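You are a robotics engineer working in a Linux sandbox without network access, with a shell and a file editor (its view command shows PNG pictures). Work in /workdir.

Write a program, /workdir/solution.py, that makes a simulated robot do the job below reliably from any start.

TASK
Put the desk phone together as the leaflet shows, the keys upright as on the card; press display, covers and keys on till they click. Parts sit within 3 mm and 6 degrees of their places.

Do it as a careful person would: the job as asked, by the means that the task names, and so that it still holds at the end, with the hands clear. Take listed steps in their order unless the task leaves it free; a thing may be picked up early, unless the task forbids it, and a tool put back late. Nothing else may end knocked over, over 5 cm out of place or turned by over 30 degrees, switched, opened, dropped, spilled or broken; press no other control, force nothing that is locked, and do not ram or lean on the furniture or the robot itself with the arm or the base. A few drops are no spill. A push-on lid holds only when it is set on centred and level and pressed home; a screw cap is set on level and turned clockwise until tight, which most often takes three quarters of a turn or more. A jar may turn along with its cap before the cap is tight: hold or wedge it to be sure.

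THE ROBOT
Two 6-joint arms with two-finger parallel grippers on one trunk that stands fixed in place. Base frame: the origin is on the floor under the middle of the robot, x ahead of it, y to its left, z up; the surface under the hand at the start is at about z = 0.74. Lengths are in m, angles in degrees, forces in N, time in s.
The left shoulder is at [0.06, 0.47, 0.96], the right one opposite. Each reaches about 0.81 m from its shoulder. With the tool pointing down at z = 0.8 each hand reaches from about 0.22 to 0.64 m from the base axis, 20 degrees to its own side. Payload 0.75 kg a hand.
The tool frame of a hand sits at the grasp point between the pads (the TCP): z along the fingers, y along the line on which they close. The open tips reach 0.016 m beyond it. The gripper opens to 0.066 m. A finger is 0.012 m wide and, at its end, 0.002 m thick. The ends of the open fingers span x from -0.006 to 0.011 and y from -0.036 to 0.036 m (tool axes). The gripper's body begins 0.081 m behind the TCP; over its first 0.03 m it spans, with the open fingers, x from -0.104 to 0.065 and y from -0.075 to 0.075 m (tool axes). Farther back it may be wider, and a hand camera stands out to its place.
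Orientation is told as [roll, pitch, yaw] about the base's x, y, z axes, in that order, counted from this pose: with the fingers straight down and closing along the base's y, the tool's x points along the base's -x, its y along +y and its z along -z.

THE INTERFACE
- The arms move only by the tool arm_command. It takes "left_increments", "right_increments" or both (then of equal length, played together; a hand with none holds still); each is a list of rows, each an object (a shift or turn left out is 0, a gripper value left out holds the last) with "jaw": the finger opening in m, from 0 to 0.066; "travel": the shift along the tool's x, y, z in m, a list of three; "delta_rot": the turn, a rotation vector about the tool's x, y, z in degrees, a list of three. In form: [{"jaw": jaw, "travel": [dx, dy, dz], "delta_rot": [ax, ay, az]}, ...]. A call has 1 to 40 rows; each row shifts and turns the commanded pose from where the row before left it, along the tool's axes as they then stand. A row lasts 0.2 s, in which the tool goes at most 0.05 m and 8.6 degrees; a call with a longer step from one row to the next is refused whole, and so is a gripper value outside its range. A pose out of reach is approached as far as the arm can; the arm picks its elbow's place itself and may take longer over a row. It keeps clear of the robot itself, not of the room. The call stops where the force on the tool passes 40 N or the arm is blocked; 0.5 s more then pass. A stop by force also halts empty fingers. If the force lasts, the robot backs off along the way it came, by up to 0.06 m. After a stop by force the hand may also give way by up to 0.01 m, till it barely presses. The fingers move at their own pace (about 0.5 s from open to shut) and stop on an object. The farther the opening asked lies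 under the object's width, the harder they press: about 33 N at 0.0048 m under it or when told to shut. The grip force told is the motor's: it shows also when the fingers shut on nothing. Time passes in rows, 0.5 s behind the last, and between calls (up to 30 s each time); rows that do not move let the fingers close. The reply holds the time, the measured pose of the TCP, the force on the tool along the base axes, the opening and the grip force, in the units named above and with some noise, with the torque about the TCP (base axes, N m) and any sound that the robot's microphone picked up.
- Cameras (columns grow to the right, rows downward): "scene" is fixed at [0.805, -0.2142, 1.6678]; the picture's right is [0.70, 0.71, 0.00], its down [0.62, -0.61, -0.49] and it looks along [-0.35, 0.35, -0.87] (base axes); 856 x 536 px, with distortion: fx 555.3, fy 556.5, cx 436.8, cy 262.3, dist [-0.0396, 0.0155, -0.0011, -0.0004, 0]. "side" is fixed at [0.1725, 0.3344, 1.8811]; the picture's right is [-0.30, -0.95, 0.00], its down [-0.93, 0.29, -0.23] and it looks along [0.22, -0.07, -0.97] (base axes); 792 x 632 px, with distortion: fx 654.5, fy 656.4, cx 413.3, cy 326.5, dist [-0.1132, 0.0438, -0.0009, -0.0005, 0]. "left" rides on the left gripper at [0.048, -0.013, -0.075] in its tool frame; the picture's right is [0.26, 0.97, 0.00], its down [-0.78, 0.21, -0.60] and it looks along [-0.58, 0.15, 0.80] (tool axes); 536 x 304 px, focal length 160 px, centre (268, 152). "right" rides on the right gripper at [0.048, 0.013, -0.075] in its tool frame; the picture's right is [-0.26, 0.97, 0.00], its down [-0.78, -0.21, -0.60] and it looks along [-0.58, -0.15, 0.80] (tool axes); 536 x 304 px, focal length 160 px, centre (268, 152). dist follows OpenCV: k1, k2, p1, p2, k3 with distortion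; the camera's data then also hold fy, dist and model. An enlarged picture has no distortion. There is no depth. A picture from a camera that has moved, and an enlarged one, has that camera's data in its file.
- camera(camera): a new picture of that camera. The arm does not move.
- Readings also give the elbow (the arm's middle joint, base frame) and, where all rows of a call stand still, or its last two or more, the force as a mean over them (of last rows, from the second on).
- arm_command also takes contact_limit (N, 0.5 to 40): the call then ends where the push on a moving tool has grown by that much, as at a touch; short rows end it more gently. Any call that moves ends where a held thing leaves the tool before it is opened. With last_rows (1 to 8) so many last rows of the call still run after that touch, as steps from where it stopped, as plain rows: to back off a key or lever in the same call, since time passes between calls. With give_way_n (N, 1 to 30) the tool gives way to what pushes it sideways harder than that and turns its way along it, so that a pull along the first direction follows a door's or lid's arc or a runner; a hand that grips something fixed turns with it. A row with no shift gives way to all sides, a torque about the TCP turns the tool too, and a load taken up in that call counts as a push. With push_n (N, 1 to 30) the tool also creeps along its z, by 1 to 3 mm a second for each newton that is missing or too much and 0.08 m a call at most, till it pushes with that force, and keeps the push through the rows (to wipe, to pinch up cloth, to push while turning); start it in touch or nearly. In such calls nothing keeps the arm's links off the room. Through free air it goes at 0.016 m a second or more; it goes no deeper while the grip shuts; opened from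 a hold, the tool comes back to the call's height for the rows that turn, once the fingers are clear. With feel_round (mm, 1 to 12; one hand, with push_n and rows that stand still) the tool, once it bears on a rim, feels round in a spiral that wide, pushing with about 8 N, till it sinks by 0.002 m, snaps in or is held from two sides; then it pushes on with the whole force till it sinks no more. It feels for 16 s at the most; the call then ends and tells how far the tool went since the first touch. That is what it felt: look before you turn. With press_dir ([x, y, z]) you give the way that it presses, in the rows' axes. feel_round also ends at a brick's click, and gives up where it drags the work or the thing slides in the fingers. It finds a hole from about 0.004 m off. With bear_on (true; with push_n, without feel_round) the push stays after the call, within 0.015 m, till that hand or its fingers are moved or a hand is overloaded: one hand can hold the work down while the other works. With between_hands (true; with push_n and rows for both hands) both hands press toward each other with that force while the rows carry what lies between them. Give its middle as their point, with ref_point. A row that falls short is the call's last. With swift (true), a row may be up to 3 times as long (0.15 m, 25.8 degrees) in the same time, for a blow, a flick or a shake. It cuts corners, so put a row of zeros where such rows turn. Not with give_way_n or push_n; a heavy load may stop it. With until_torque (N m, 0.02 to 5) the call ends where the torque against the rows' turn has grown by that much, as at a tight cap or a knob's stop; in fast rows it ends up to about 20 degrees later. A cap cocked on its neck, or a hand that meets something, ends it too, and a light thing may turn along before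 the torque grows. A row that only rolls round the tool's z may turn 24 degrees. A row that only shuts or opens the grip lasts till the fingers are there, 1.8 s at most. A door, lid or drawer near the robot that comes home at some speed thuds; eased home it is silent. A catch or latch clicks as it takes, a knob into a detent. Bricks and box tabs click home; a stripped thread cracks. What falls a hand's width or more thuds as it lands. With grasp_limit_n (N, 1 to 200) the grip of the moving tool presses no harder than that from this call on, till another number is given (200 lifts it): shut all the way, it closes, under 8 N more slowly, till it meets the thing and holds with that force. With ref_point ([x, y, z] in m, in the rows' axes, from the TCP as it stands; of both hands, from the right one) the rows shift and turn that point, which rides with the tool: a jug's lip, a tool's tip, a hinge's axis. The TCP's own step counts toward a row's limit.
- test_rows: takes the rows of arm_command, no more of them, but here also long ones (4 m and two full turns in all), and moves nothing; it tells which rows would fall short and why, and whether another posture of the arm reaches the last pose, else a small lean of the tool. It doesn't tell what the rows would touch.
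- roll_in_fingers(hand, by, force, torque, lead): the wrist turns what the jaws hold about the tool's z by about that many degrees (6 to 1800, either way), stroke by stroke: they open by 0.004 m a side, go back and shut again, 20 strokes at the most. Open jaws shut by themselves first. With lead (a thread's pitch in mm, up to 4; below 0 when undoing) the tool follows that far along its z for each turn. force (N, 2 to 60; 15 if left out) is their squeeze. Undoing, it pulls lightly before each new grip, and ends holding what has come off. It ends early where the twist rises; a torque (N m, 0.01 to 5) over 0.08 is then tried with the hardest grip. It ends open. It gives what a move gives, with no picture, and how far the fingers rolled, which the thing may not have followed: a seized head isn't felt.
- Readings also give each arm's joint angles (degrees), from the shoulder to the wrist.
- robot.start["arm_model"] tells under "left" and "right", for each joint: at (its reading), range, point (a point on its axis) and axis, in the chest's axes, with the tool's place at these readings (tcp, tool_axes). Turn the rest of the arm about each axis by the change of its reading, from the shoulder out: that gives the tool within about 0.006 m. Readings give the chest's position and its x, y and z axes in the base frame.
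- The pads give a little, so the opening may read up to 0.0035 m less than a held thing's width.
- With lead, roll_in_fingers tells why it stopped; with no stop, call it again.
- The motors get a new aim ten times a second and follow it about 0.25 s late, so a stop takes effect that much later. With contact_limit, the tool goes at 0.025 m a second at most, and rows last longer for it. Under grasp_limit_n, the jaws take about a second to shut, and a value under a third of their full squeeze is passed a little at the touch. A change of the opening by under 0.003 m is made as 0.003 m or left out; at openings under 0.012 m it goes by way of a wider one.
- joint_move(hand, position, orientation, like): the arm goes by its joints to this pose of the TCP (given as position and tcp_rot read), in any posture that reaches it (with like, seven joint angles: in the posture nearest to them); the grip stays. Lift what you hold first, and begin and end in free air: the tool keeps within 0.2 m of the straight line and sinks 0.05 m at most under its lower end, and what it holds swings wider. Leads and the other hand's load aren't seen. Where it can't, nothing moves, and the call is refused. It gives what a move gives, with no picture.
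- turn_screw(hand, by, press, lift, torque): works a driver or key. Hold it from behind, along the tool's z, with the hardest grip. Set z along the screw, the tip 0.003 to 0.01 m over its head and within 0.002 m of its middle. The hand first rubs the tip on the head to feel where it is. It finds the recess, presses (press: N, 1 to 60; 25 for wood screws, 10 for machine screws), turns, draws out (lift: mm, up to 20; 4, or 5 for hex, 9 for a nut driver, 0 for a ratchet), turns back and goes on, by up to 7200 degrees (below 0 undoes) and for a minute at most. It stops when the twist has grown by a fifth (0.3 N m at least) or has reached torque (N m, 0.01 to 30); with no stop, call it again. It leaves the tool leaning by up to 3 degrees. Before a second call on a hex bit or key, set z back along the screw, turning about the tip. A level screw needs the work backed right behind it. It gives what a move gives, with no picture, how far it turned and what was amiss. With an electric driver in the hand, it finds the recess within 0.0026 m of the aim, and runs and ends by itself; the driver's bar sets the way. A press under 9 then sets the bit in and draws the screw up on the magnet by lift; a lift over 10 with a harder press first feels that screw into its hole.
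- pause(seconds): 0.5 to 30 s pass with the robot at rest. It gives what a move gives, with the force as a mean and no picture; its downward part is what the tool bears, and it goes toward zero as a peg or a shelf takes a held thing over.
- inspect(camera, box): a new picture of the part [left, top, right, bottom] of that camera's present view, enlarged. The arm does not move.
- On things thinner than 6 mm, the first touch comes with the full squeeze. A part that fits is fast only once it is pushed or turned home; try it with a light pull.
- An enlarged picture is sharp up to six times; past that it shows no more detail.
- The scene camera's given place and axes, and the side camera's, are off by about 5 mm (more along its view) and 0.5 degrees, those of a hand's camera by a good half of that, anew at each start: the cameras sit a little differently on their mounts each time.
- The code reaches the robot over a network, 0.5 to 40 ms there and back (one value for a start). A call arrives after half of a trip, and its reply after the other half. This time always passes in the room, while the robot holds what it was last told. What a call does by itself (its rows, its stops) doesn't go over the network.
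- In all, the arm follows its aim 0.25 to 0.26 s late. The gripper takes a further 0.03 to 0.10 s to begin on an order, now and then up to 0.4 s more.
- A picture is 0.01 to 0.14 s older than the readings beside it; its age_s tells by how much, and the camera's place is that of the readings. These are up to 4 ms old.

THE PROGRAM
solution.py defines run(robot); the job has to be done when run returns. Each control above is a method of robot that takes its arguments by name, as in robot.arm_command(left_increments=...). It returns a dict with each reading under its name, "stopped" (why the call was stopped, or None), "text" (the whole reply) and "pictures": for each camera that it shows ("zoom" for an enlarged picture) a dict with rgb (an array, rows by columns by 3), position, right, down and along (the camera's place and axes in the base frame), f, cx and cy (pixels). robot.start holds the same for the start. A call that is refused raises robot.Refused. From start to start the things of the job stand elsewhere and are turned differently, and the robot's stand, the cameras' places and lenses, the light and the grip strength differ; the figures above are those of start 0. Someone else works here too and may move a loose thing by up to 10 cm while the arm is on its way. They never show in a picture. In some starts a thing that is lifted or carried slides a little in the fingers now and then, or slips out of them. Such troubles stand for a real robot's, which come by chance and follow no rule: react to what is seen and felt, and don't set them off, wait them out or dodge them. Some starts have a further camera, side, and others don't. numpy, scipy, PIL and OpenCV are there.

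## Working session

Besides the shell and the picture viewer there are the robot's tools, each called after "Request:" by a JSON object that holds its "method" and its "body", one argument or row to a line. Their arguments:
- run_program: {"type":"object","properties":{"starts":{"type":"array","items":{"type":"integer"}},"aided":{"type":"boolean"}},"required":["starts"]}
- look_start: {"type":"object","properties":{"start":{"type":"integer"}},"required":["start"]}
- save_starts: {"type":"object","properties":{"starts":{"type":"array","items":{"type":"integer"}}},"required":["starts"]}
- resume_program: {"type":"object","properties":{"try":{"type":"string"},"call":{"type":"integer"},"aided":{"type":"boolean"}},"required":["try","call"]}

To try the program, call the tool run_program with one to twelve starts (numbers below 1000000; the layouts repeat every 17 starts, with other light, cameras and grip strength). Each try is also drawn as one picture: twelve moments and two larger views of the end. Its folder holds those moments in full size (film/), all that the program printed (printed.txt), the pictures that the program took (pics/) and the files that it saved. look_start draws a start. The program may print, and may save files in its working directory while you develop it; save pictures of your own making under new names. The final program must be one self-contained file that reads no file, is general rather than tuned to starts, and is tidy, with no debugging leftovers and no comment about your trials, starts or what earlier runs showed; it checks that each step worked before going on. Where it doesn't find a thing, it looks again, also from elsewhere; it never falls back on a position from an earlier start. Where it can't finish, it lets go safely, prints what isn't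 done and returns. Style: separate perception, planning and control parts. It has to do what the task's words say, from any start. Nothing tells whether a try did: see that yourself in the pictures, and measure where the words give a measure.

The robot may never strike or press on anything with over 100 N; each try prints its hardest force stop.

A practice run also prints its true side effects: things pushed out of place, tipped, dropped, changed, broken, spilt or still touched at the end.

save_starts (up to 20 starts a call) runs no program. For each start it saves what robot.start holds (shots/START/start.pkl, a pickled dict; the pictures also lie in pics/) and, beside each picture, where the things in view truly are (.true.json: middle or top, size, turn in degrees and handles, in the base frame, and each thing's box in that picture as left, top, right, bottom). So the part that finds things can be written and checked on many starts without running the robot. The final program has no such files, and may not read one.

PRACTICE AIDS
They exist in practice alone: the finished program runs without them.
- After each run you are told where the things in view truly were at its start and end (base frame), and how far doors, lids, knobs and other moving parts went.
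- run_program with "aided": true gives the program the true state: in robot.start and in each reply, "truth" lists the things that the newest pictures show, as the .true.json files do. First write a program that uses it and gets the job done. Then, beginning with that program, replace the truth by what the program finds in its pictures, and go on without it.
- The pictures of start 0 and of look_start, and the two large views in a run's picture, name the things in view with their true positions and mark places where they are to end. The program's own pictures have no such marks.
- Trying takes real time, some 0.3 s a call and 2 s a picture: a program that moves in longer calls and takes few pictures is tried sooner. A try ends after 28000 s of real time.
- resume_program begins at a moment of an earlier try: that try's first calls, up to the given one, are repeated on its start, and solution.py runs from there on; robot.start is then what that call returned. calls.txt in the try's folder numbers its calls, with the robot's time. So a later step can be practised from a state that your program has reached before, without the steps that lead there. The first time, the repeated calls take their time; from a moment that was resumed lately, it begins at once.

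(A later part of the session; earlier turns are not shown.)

```bash
cd /workdir; ls; ls src dev runs; wc -l src/*.py; cat dev/sol_dev.py; cat dev/lib.py 2>/dev/null || cat lib.py
```

```text
dev
pics
runs
shots
solution.py
src
start0
view
dev:
__pycache__
basic.py
common.py
ctl.py
debug.py
dims.pkl
drift.py
err1.pkl
err1.py
err2.py
f2.py
f3.py
f4.py
fing.py
g1.py
g2.py
g3.py
g4.py
geofit.py
glyphs.pkl
glyphs.txt
jl.py
k1.py
k2.py
k3.py
lag.py
lag2.py
lag3.py
lib.py
list2.py
list_starts.py
m.py
m2.py
m3.py
m4.py
m5.py
m6.py
mont.py
mosaic.py
mounts.pkl
p1.py
plans.py
pp.py
reach.py
rect.py
sol_dev.py
src_bak1
starts.txt
sv.py
t1.py
t2.py
t3.py
t4.py
t5.py
t6.py
tubb.py
tubc.py
tubr.py
tubv.py
u.py

runs:
002_start13
003_start13
004_start13
004_start15
004_start2
004_start8
005_start13
005_start2
005_start4
005_start8
006_start13
006_start2
007_start13
007_start2
008_start13
008_start2
008_start8
009_start0
009_start13
010_start0
011_start0
011_start13
012_start0
013_start0
014_start11
014_start15
014_start3
014_start6
014_start7
015_start0
015_start3
015_start8
016_start0
016_start1
016_start14
017_start1
018_start1
018_start14

src:
a_geometry.py
b_shapes.py
c_parts.py
d_fit.py
e_hand.py
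f_detect.py
g_control.py
h_plan.py
i_crew.py
j_work.py
k_run.py
   156 src/a_geometry.py
   176 src/b_shapes.py
   170 src/c_parts.py
   253 src/d_fit.py
   153 src/e_hand.py
    98 src/f_detect.py
   209 src/g_control.py
   351 src/h_plan.py
   224 src/i_crew.py
   244 src/j_work.py
    49 src/k_run.py
  2083 total
import sys; sys.path.insert(0,'/workdir/dev')
from lib import *
import os; os.environ["OMP_NUM_THREADS"]="1"; os.environ["OPENBLAS_NUM_THREADS"]="1"
import sys,pickle,glob,time
for _f in sorted(glob.glob('/workdir/src/*.py')): exec(compile(open(_f).read(),_f,'exec'))
exec(compile(open('/workdir/dev/debug.py').read(),'/workdir/dev/debug.py','exec'))
```

```bash
cd /workdir; cat src/a_geometry.py src/b_shapes.py; cut -c1-170 src/c_parts.py
```

```text
"""Assembles the desk phone: board, plunger, speaker, display, covers, keys and handset.

Lengths are in millimetres, angles in radians unless a name says degrees; poses are 4 x 4
matrices. The file has five parts: geometry, part models, perception, control, planning.
"""
import copy
import functools
import itertools
from dataclasses import dataclass, field, replace

import cv2
import numpy as np
from scipy.fft import irfft2, rfft2
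from scipy.ndimage import minimum_filter1d
from scipy.optimize import least_squares, linear_sum_assignment
from scipy.spatial.transform import Rotation

# ======================================================================================
# Geometry
# ======================================================================================

DEG = np.pi / 180
UP = np.array([0.0, 0.0, 1.0])
FINGERS_DOWN = np.diag([-1.0, 1.0, -1.0])
TABLE = 740.0


def rot(vector):
    return cv2.Rodrigues(np.asarray(vector, float))[0]


def rot_vector(matrix):
    return Rotation.from_matrix(matrix[:3, :3]).as_rotvec()


def rot_y(angle):
    c, s = np.cos(angle), np.sin(angle)
    return np.array([[c, 0, s], [0, 1, 0], [-s, 0, c]])


def rot_z(angle):
    c, s = np.cos(angle), np.sin(angle)
    return np.array([[c, -s, 0], [s, c, 0], [0, 0, 1]])


def pose(place=(0, 0, 0), turn=None):
    result = np.eye(4)
    result[:3, 3] = place
    if turn is not None:
        result[:3, :3] = turn
    return result


def flat_pose(x, y, z, yaw):
    return pose((x, y, z), rot_z(yaw))


def inverse(frame):
    return pose(-frame[:3, 3] @ frame[:3, :3], frame[:3, :3].T)


def carry(frame, points):
    return np.asarray(points, float) @ frame[:3, :3].T + frame[:3, 3]


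def shifted(frame, offset):
    result = frame.copy()
    result[..., :3, 3] += offset
    return result


def raised(frame, height):
    return shifted(frame, height * UP)


def levelled(frame, z=TABLE):
    return flat_pose(frame[0, 3], frame[1, 3], z, yaw_of(frame))


def turned_about(point, vector):
    turn = rot(vector)
    return pose(point - turn @ point, turn)


def yaw_of(frame):
    return np.arctan2(frame[1, 0] - frame[0, 1], frame[0, 0] + frame[1, 1])


def tilt_of(frame):
    return np.arccos(np.clip(frame[2, 2], -1, 1))


def wrap(angle):
    return (angle + np.pi) % (2 * np.pi) - np.pi


def norm(vector):
    return np.linalg.norm(vector, axis=-1)


def unit(vector):
    return vector / np.maximum(norm(vector), 1e-9)[..., None]


def gap_between(a, b):
    """Distance and angle from one pose to another."""
    return norm(a[:3, 3] - b[:3, 3]), norm(rot_vector(a[:3, :3].T @ b[:3, :3]))


def eased(rows):
    """Shares of a way for that many rows at full pace, with a gentle start and end."""
    count = int(np.ceil(rows)) + 1
    pace = np.minimum(np.minimum(np.arange(count) + 0.6, (count - np.arange(count)) * 0.6 - 0.2), 1)
    return np.cumsum(pace) / pace.sum()


class Kinematics:
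    """One arm: waist, shoulder, elbow and a wrist whose three axes meet."""

    UPPER, FORE, HAND = 305.9, 300.0, 199.7
    STRETCH = 0.9925  # share of the arm's full length that it is stretched to at most
    LOWEST = np.array([-175, -92.7, 14, -125, 10, -175]) * DEG
    HIGHEST = np.array([175, 81.3, 166.7, 125, 126, 175]) * DEG

    def __init__(self, shoulder):
        self.shoulder = np.asarray(shoulder, float)

    def tool(self, q):
        upper = rot_z(q[0]) @ rot_y(q[1])
        fore = upper @ rot_y(q[2])
        hand = fore @ rot_z(q[3]) @ rot_y(q[4]) @ rot_z(q[5])
        reach = self.UPPER * upper[:, 2] + self.FORE * fore[:, 2] + self.HAND * hand[:, 2]
        return pose(self.shoulder + reach, hand)

    def joints(self, tool, longest=1.0):
        """Joint angles for poses, elbow up; beyond reach, those of the stretched arm."""
        x, y, z = np.moveaxis(tool[..., :3, 3] - self.HAND * tool[..., :3, 2] - self.shoulder, -1, 0)
        span = np.minimum(np.sqrt(x * x + y * y + z * z), longest * (self.UPPER + self.FORE))
        slope = np.arctan2(np.hypot(x, y), z)

        def corner(near, far):
            return np.arccos(np.clip((near**2 + span**2 - far**2) / (2 * near * span), -1, 1))

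        waist = np.arctan2(y, x)
        upper = slope - corner(self.UPPER, self.FORE)
        fore = slope + corner(self.FORE, self.UPPER)
        rows = np.moveaxis(tool[..., :3, :3], (-2, -1), (0, 1))
        out = np.cos(waist) * rows[0] + np.sin(waist) * rows[1]
        side = np.cos(waist) * rows[1] - np.sin(waist) * rows[0]
        across = np.cos(fore) * out - np.sin(fore) * rows[2]
        ahead = np.sin(fore) * out + np.cos(fore) * rows[2]
        return np.stack([waist, upper, fore - upper, np.arctan2(side[2], across[2]),
                         np.arccos(np.clip(ahead[2], -1, 1)), np.arctan2(ahead[1], -ahead[0])], -1)

    def room(self, q):
        return np.minimum(q - self.LOWEST, self.HIGHEST - q).min(-1)


# ======================================================================================
# Part models: solids for what hides what, edges for what a picture shows
# ======================================================================================

ANY, HUE, LIT = 0, 1, 2  # an edge shows as any step, a change of hue, or a lit top against shade


@dataclass
class Solid:
    """A box or an upright cylinder with softened edges; hollows are cut out of it."""
    low: np.ndarray
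    high: np.ndarray
    soft: float = 0.0
    circular: bool = False
    hollows: tuple = ()
    foot: float = 1.0  # how much its lowest edges count in a fit
    weight: float = 1.0
    step: int = ANY

    def crossing(self, origin, rays):
        """Where each ray enters and leaves the outer body, as shares of its length."""
        rays = np.where(np.abs(rays) < 1e-9, 1e-9, rays)
        a, b = (self.low - origin) / rays, (self.high - origin) / rays
        enter, leave = np.minimum(a, b).max(1), np.maximum(a, b).min(1)
        if self.circular:
            offset = origin[..., :2] - (self.low + self.high)[:2] / 2
            radius = (self.high[0] - self.low[0]) / 2
            square = (rays[:, :2] ** 2).sum(1)
            middle = -(rays[:, :2] * offset).sum(1) / square
            spread = middle**2 - ((offset**2).sum(-1) - radius**2) / square
            half = np.where(spread > 0, np.sqrt(np.abs(spread)), -1.0)
            enter, leave = np.maximum(enter, middle - half), np.minimum(leave, middle + half)
        return enter, leave

    def distance(self, points):
        """How far points lie outside it, by the nearest face; negative within."""
        beyond = np.abs(points - (self.low + self.high) / 2) - (self.high - self.low) / 2
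        if self.circular:
            radius = (self.high[0] - self.low[0]) / 2
            beyond[..., :2] = norm(beyond[..., :2] + radius)[..., None] - radius
        distance = np.minimum(beyond.max(-1), 0) + norm(np.maximum(beyond, 0))
        for hollow in self.hollows:
            distance = np.maximum(distance, -hollow.distance(points))
        return distance

    def hides(self, eye, points):
        rays = points - eye
        enter, leave = self.crossing(eye, rays)
        enter, leave = np.maximum(enter, 0), np.minimum(leave, 1)
        hidden = enter < leave
        for hollow in self.hollows:
            a, b = hollow.crossing(eye, rays)
            hidden &= (a > enter + 1e-6) | (b < leave - 1e-6)
        return hidden


def box(size, z, at=(0, 0), **more):
    half = np.array(size) / 2
    return Solid(np.append(np.subtract(at, half), z[0]), np.append(np.add(at, half), z[1]), **more)


def cylinder(diameter, z, at=(0, 0), **more):
    return box((diameter, diameter), z, at, circular=True, **more)


def outline(solid, spacing):
    """Points round a solid's plan, with their outward normals and the side they lie on."""
    middle, half = (solid.low + solid.high)[:2] / 2, (solid.high - solid.low)[:2] / 2
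    if solid.circular:
        angle = np.linspace(0, 2 * np.pi, int(round(2 * np.pi * half[0] / spacing / 4)) * 4, False)
        normals = np.c_[np.cos(angle), np.sin(angle)]
        return middle + half[0] * normals, normals
    points, normals = [], []
    for axis, sign in itertools.product((0, 1), (-1, 1)):
        length = max(half[1 - axis] - solid.soft - 0.4, 0.3)
        share = spread_over(2 * length, spacing)
        normal = np.zeros((len(share), 2))
        normal[:, axis] = sign
        point = middle + normal * half
        point[:, 1 - axis] += length * (2 * share - 1)
        points.append(point)
        normals.append(normal)
    return np.vstack(points), np.vstack(normals)


def spread_over(length, spacing):
    count = max(int(round(length / spacing)), 3)
    return (np.arange(count) + 0.5) / count


class Shape:
    """A part: its solids, and samples of its edges and of the outlines printed on it.

    Each sample has a place, the normals of the two faces that meet there, the radius they
    are softened by, a weight and a kind of step. A print has the same normal twice.
    """

    def __init__(self, solids, prints=(), spacing=2.5, strokes=()):
        self.solids = solids
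        rows = []

        def add(points, along, first, second, soft, weight, step=ANY):
            columns = [np.broadcast_to(v, points.shape) for v in (points, along, first, second)]
            if weight > 0:
                rows.append(np.c_[(*columns, np.full((len(points), 3), (soft, weight, step)))])

        def ring(solid, z, facing, outward, soft, weight):
            points, normals = outline(solid, spacing)
            points, normals = np.c_[points, np.full(len(points), z)], np.c_[normals, 0 * points[:, 0]]
            second = outward * normals if outward else facing * UP
            step = solid.step if facing > 0 or solid.step == HUE else ANY
            add(points, np.cross(UP, normals) * (outward or 1), facing * UP, second, soft, weight, step)

        for solid in solids:
            (x0, y0, z0), (x1, y1, z1) = solid.low, solid.high
            ring(solid, z1, 1, 1, solid.soft, solid.weight)
            ring(solid, z0, -1, 1, solid.soft, solid.weight * solid.foot)
            clear = z1 - z0 - 2 * solid.soft - 0.8
            if not solid.circular and clear > 2:
                heights = z0 + solid.soft + 0.4 + clear * spread_over(clear, spacing)
                for (x, nx), (y, ny) in itertools.product(((x0, -1), (x1, 1)), ((y0, -1), (y1, 1))):
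                    points = np.c_[np.full((len(heights), 2), (x, y)), heights]
                    add(points, UP, (nx, 0, 0), (0, ny, 0), solid.soft, solid.weight)
            for hollow in solid.hollows:
                weight = solid.weight * hollow.weight
                ring(hollow, z1, 1, -1, hollow.soft, weight)
                if hollow.low[2] <= z0:
                    ring(hollow, z0, -1, -1, hollow.soft, weight * hollow.foot)
        for mark in prints:
            ring(mark, mark.high[2], 1, 0, 0.0, mark.weight)
        for points, along in strokes:
            add(points, along, UP, UP, 0.0, 0.8, LIT)
        table = np.vstack(rows)
        self.points, self.along, self.first, self.second = (table[:, i:i + 3] for i in (0, 3, 6, 9))
        self.soft, self.weight, self.step = table[:, 12:].T
        self.low = np.min([s.low for s in solids], 0)
        self.high = np.max([s.high for s in solids], 0)
        self.middle = (self.low + self.high) / 2
        self.corners = np.array(list(itertools.product(*zip(self.low, self.high))))

    def distance(self, points):
        return np.min([solid.distance(points) for solid in self.solids], 0)

    def plan_distance(self, points):
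        """The same for its footprint, in which only holes that go right through are left out."""
        distances = []
        for solid in self.solids:
            holes = tuple(replace(h, low=h.low - 99 * UP, high=h.high + 99 * UP)
                          for h in solid.hollows if h.low[2] <= solid.low[2])
            column = replace(solid, low=solid.low - 50 * UP, high=solid.high + 50 * UP, hollows=holes)
            distances.append(column.distance(points))
        return np.min(distances, 0)

    def hides(self, eye, points):
        hidden = np.zeros(len(points), bool)
        for solid in self.solids:
            hidden |= solid.hides(eye, points)
        return hidden

    def edges_from(self, eye):
        """Where each edge sample appears from an eye, a point just off it, its weight and step.

        A softened edge shows where the sight line grazes it, or midway if both faces show.
        """
        sight = unit(eye - self.points)
        a, b = (sight * self.first).sum(1), (sight * self.second).sum(1)
        ridge = self.first + self.second
        grazed = unit(np.cross(self.along, sight))
        grazed *= np.sign((grazed * ridge).sum(1))[:, None]
        both = np.minimum(a, b) > 0.02
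        normal = np.where(both[:, None], unit(ridge), grazed)
        points = self.points + self.soft[:, None] * (normal - ridge)
        weight = self.weight * (np.maximum(a, b) > 0.08) * np.where(both & (self.soft > 0), 0.5, 1)
        return points, self.points + 0.15 * ridge, weight, np.where(both & (self.step == HUE), LIT, self.step)


def stem_place(column, row):
    """Middle of a key stem on the board; row 0 lies next to the display."""
    return np.array([-12 + 26.0 * (column - 1), -32 + 23.0 * (1.5 - row)])


TUB = Shape([
    box((210, 180), (0.5, 24), soft=1, foot=0.3, step=HUE, hollows=(
        box((52.6, 174.8), (6, 25), (-76.1, 0), soft=1, step=LIT),
        box((146.8, 174.8), (6, 25), (29, 0), soft=1, step=LIT))),
    *[box((129.5, 4.5), (6, 8.5), (29, y), foot=0, weight=0.6, step=LIT) for y in (75, 12, -32, -75)],
    cylinder(46.5, (6, 9.5), (-76, -28), foot=0, step=LIT,
             hollows=(cylinder(39, (0, 20), (-76, -28), foot=0, step=LIT),)),
    box((28.5, 22.5), (6, 10.7), (-76, 20), foot=0, step=LIT,
        hollows=(box((23, 17), (0, 20), (-76, 20), foot=0, step=LIT),)),
], spacing=3)
BOARD = Shape([
    box((145, 173), (0, 1.6), foot=0.3),
    box((77.4, 91.3), (1.6, 14.4), (-12, -32), soft=0.3, foot=0),
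    *[box((8, 5.3), (14.4, 22.6), stem_place(c, r), soft=1, foot=0) for c in range(3) for r in range(4)],
    box((30, 7), (1.6, 8.4), (0, 55), soft=1, foot=0),
    box((22, 50), (1.6, 13.4), (52, -10), soft=0.4, foot=0),
    box((14, 14), (1.6, 3.4), (52, -58), foot=0),
], spacing=3)
KEYPAD_COVER = Shape([
    box((151.7, 180), (5, 13), soft=0.8, foot=0.5, step=LIT, hollows=(
        box((98.8, 38.8), (0, 14), (0, 55), soft=0.8, step=LIT),
        box((79.8, 93.7), (0, 14), (-12.1, -31.9), soft=0.8, step=LIT)))], spacing=3)
CRADLE_COVER = Shape([
    box((58, 180), (5, 18), soft=1.2, foot=0.5, step=HUE, hollows=(
        box((47.4, 49.6), (9, 19), (0, 58.1), soft=1.2, step=LIT),
        box((47.4, 37.5), (9, 19), (0, -64), soft=1.2, step=LIT),
        box((16.5, 11.3), (0, 19), (0, 20), soft=1.2, step=LIT)))],
    [box((35.6, 2.2), (0, 18), (0, -2.35 - 5 * i), weight=0.3) for i in range(8)])
DISPLAY = Shape([box((96, 36), (0, 20), soft=1, foot=0.5)], [box((86, 27), (0, 20.2))], 2)
PLUNGER = Shape([box((22, 16), (0, 12), soft=1, foot=0.5),
                 box((14, 9), (12, 35), soft=1.4, foot=0)], spacing=1.2)
SPEAKER = Shape([cylinder(38, (0, 17), soft=1.4, foot=0.5)],
                [cylinder(32.8, (0, 17.2)), cylinder(10.5, (0, 17.2), weight=0.5)], 1.5)
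KEY = Shape([box((19, 16), (0, 15), soft=1, foot=0.5)], spacing=0.9)
HANDSET = Shape([box((46, 47), (0, 25.5), (0, 58.5), soft=4, foot=0.5),
                 box((46, 36), (0, 25.5), (0, -64), soft=4, foot=0.5),
                 box((36, 157), (19, 35), soft=3.5, foot=0.5)])


@dataclass(frozen=True)
class Grip:
    """Two faces to hold a part by: the middle between them, and the way that they face."""
    place: tuple
    facing: float  # degrees about z; 0 closes along y
    width: float
    overlap: float  # how far the fingertips reach past the middle
    cost: float = 0.0


@dataclass(eq=False)
class Kind:
    name: str
    shape: Shape
    tint: tuple = None  # lightness, blueness and greenness against the table's
    turns: int = 1  # in how many ways round it looks and fits the same
    seat: tuple = (0, 0, 0)  # its place in the tub
    entry: float = 0.0  # how far above its seat it first meets what guides it
    rest: float = 0.0  # how far above its seat it lies before it clicks in
    grips: tuple = ()

    @property
    def clicks(self):
        return self.rest > 0

    @property
    def broad(self):
        """In the fingers it hides most of the phone."""
        return self.shape.high[0] > 60


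KINDS = {kind.name: kind for kind in (
    Kind("tub", TUB, grips=(
        *[Grip((-47.1, y, 20), 90, 5.4, 4, abs(y) / 30) for y in (0, -60, 60)],
        *[Grip((-76, y, 20), 0, 2.6, 4, 3) for y in (-88.7, 88.7)])),
    Kind("board", BOARD, (-0.52, -0.2, 0.32), seat=(29, 0, 9), entry=15, grips=(
        Grip((52, -10, 8.5), 90, 22, 4.5), Grip((52, -10, 10), 90, 22, 3, 2), Grip((52, -10, 8.5), 0, 50, 4.5, 3))),
    Kind("keypad cover", KEYPAD_COVER, (0.34, -0.32, -0.03), seat=(29, 0, 19), entry=8, rest=2, grips=(
        Grip((52, 0, 10), 90, 48, 3.2), Grip((52, 0, 11), 90, 48, 2.5, 1), Grip((52, -30, 11), 90, 48, 2.5, 3),
        Grip((0, 25.3, 10), 0, 20.6, 3.5, 1))),
    Kind("cradle cover", CRADLE_COVER, (-0.17, -0.28, -0.04), seat=(-76, 0, 19), entry=17, rest=2, grips=(
        Grip((0, 0, 13), 90, 58, 5), *[Grip((0, y, 14.5), 90, 58, 3.5, 1 + abs(y) / 10) for y in (0, -25, 25)])),
    Kind("handset", HANDSET, (-0.69, -0.35, -0.03), seat=(-76, 0, 28), entry=9, grips=(
        *[Grip((0, y, 28), 90, 36, 7, abs(y) / 10) for y in (0, -25, 20)],)),
    Kind("display", DISPLAY, (0.15, -0.38, 0.09), turns=2, seat=(29, 55, 11.3), entry=6.5, rest=2, grips=(
        Grip((0, 0, 14), 0, 36, 6),)),
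    Kind("speaker", SPEAKER, (-0.49, -0.34, -0.03), turns=12, seat=(-76, -28, 6), entry=4, grips=(
        Grip((0, 0, 12.5), 0, 38, 4), Grip((0, 0, 13.5), 0, 38, 3, 1))),
    Kind("plunger", PLUNGER, (-0.47, -1.18, -0.43), turns=2, seat=(-76, 20, 6), entry=5, grips=(
        Grip((0, 0, 28), 0, 9, 6), Grip((0, 0, 28), 90, 14, 6), Grip((0, 0, 31), 0, 9, 3, 3), Grip((0, 0, 31), 90, 14, 4, 3))),
    Kind("key", KEY, (0.29, -0.44, 0), entry=7.4, rest=2, grips=(
        Grip((0, 0, 11.5), 0, 16, 3.5), Grip((0, 0, 11.5), 90, 19, 3.5),
        Grip((0, 0, 12.3), 0, 16, 2.5, 1), Grip((0, 0, 12.3), 90, 19, 2.5, 1))),
)}
KEY_LAYOUT = "123456789*0#"
# The ink on the keys' tops in the layout's order, from none (.) to full (9); 1.5 cells a millimetre.
KEY_PRINTS = """
.................. .................. .................. .................. .................. ..................
........264....... ......146641...... .......2331....... .......13331...... .....1555553...... .......3553.......
.......4896....... ......599995...... ......599982...... .......49993...... .....1899995...... ......499994......
......29996....... .....18966981..... .....1897895...... .......69993...... .....1894342...... ......794597......
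......13796....... .....19922991..... .....2881497...... ......186793...... .....188221....... .....1891265......
........796....... .....17823981..... ......111696...... ......394793...... .....1898972...... .....189211.......
........796....... .........696...... ........6993...... ......592893...... .....1896895...... .....1897872......
........795....... ........3992...... ........6982...... ......781893...... ......551597...... .....1898996......
........795....... .......1894....... ........1696...... .....296.893...... ......11.497...... .....1992497......
........795....... ......1796........ .....276.497...... .....4951894...... .....2871497...... .....1991398......
........795....... ......4981........ .....3981597...... .....59989981..... .....3981597...... .....1892497......
........795....... .....18997761..... .....2995795...... .....47779971..... .....2996895...... ......798895......
........795....... .....29999981..... ......699982...... ........1893...... ......699981...... ......389971......
........232....... ......233333...... ......14542....... .........562...... .......2331....... .......121........
.................. .................. .................. .................. .................. ..................
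..24.42.41.321.... ....23.3331232.... ...13211331332.... .....11.1..11..... .....4221212...... ...41232211122....
..251521331431.... ....33.42424.1.... ...2314331141..... ....322131234..... .....3254123...... ...423434223.22...
..234324451431.... ...144242334.1.... ...23.43421532.... ....411243434..... ....13254123...... ...333322423.22...
..113123.223343... ...11123331232.... ...143324314...... ....232331224..... ....3312132421.... ...22112.31132....
.................. .................. ........11........ .....11........... .................. ..................
.................. .................. .................. .................. .................. ..................
......555554...... ......14663....... .......2442....... .................. .......1221....... ..................
.....1999998...... ......699994...... ......389994...... .................. ......289983...... .......11..11.....
......444797...... .....1895697...... ......797697...... .......1661....... ......798897...... .......783.683....
........1895...... .....1992397...... .....18932981..... .......1881....... .....18933981..... ......18921892....
........3992...... .....1796796...... .....18932981..... ...1...1881...1... .....18932991..... ......29812981....
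........696....... ......499992...... .....18954981..... ..1762.1881.2671.. .....18932991..... ......497.497.....
.......2993....... ......796796...... ......6999981..... ..28995188148982.. .....18932981..... .....479857983....
.......4981....... .....1892397...... ......1565981..... ...269866658862... .....18932981..... ....1899999995....
.......796........ .....1991398...... ......11.2981..... .....25555552..... .....18932981..... .....399439941....
......1894........ .....1893497...... ......7822981..... .....25555552..... .....18933981..... ....149934993.....
......2992........ ......799995...... ......797796...... ...268856668962... ......7977981..... ....5999999981....
......4991........ ......279861...... ......389982...... ..28984188159982.. ......499994...... ....389758974.....
......244......... ........11........ .......1221....... ..1762.1881.2671.. .......2442....... .....794.794......
.................. .................. .................. ...1...1881...1... .................. ....18921892......
...22112122112.... ....3423.223.3.... .3.41221212.21341. .......1881....... ..122.2211221221.. ....29812981......
...32331332222.... ....14.4.32423.... .32423144.243.13.. .......1661....... ..41324144211414.. ....386.387.......
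...311322322231... ....14.4132341.... .14243.44..51.31.. .................. .14.235324421543.. .....11..11.......
.......31...11.... ....12.232.13..... ..41422121.3.2431. .................. ..33314..3321313.. ..................
.................. .................. .................. .................. ..........11...... ..................
"""


@functools.cache
def key_prints():
    """Each key's ink, 6 pixels a millimetre."""
    rows = [line.split() for line in KEY_PRINTS.replace(".", "0").strip().splitlines()]
    prints = [column for bank in (rows[:20], rows[20:]) for column in zip(*bank)]
    return {label: cv2.resize(np.float32([list(row) for row in cells]), None, fx=4, fy=4, interpolation=cv2.INTER_CUBIC)
            for label, cells in zip(KEY_LAYOUT, prints)}


def printed_key(label):
    """The kind of one key: the outline of its digit shows as edges, and it has its own stem."""
    ink, strokes = cv2.resize(key_prints()[label], None, fx=3, fy=3), []
    for contour in cv2.findContours((ink > 4.4).astype(np.uint8), cv2.RETR_LIST, cv2.CHAIN_APPROX_NONE)[0]:
        flat = (contour[:, 0] + 0.5 - np.array(ink.shape[::-1]) / 2) * (1, -1) / 18
        points = np.c_[flat, np.full(len(flat), KEY.high[2])]
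        if flat[:, 1].max() > -2.5:
            strokes.append((points[::13], unit(np.roll(points, 4, 0) - np.roll(points, -4, 0))[::13]))
    row, column = divmod(KEY_LAYOUT.index(label), 3)
    return replace(KINDS["key"], shape=Shape(KEY.solids, spacing=0.9, strokes=strokes), turns=1 if label.isdigit() else 2,
                   seat=np.add(KINDS["board"].seat, (*stem_place(column, row), 15.2)))


PARTS = {name: kind for name, kind in KINDS.items() if name != "key"}
PARTS.update({f"key {label}": printed_key(label) for label in KEY_LAYOUT})
```

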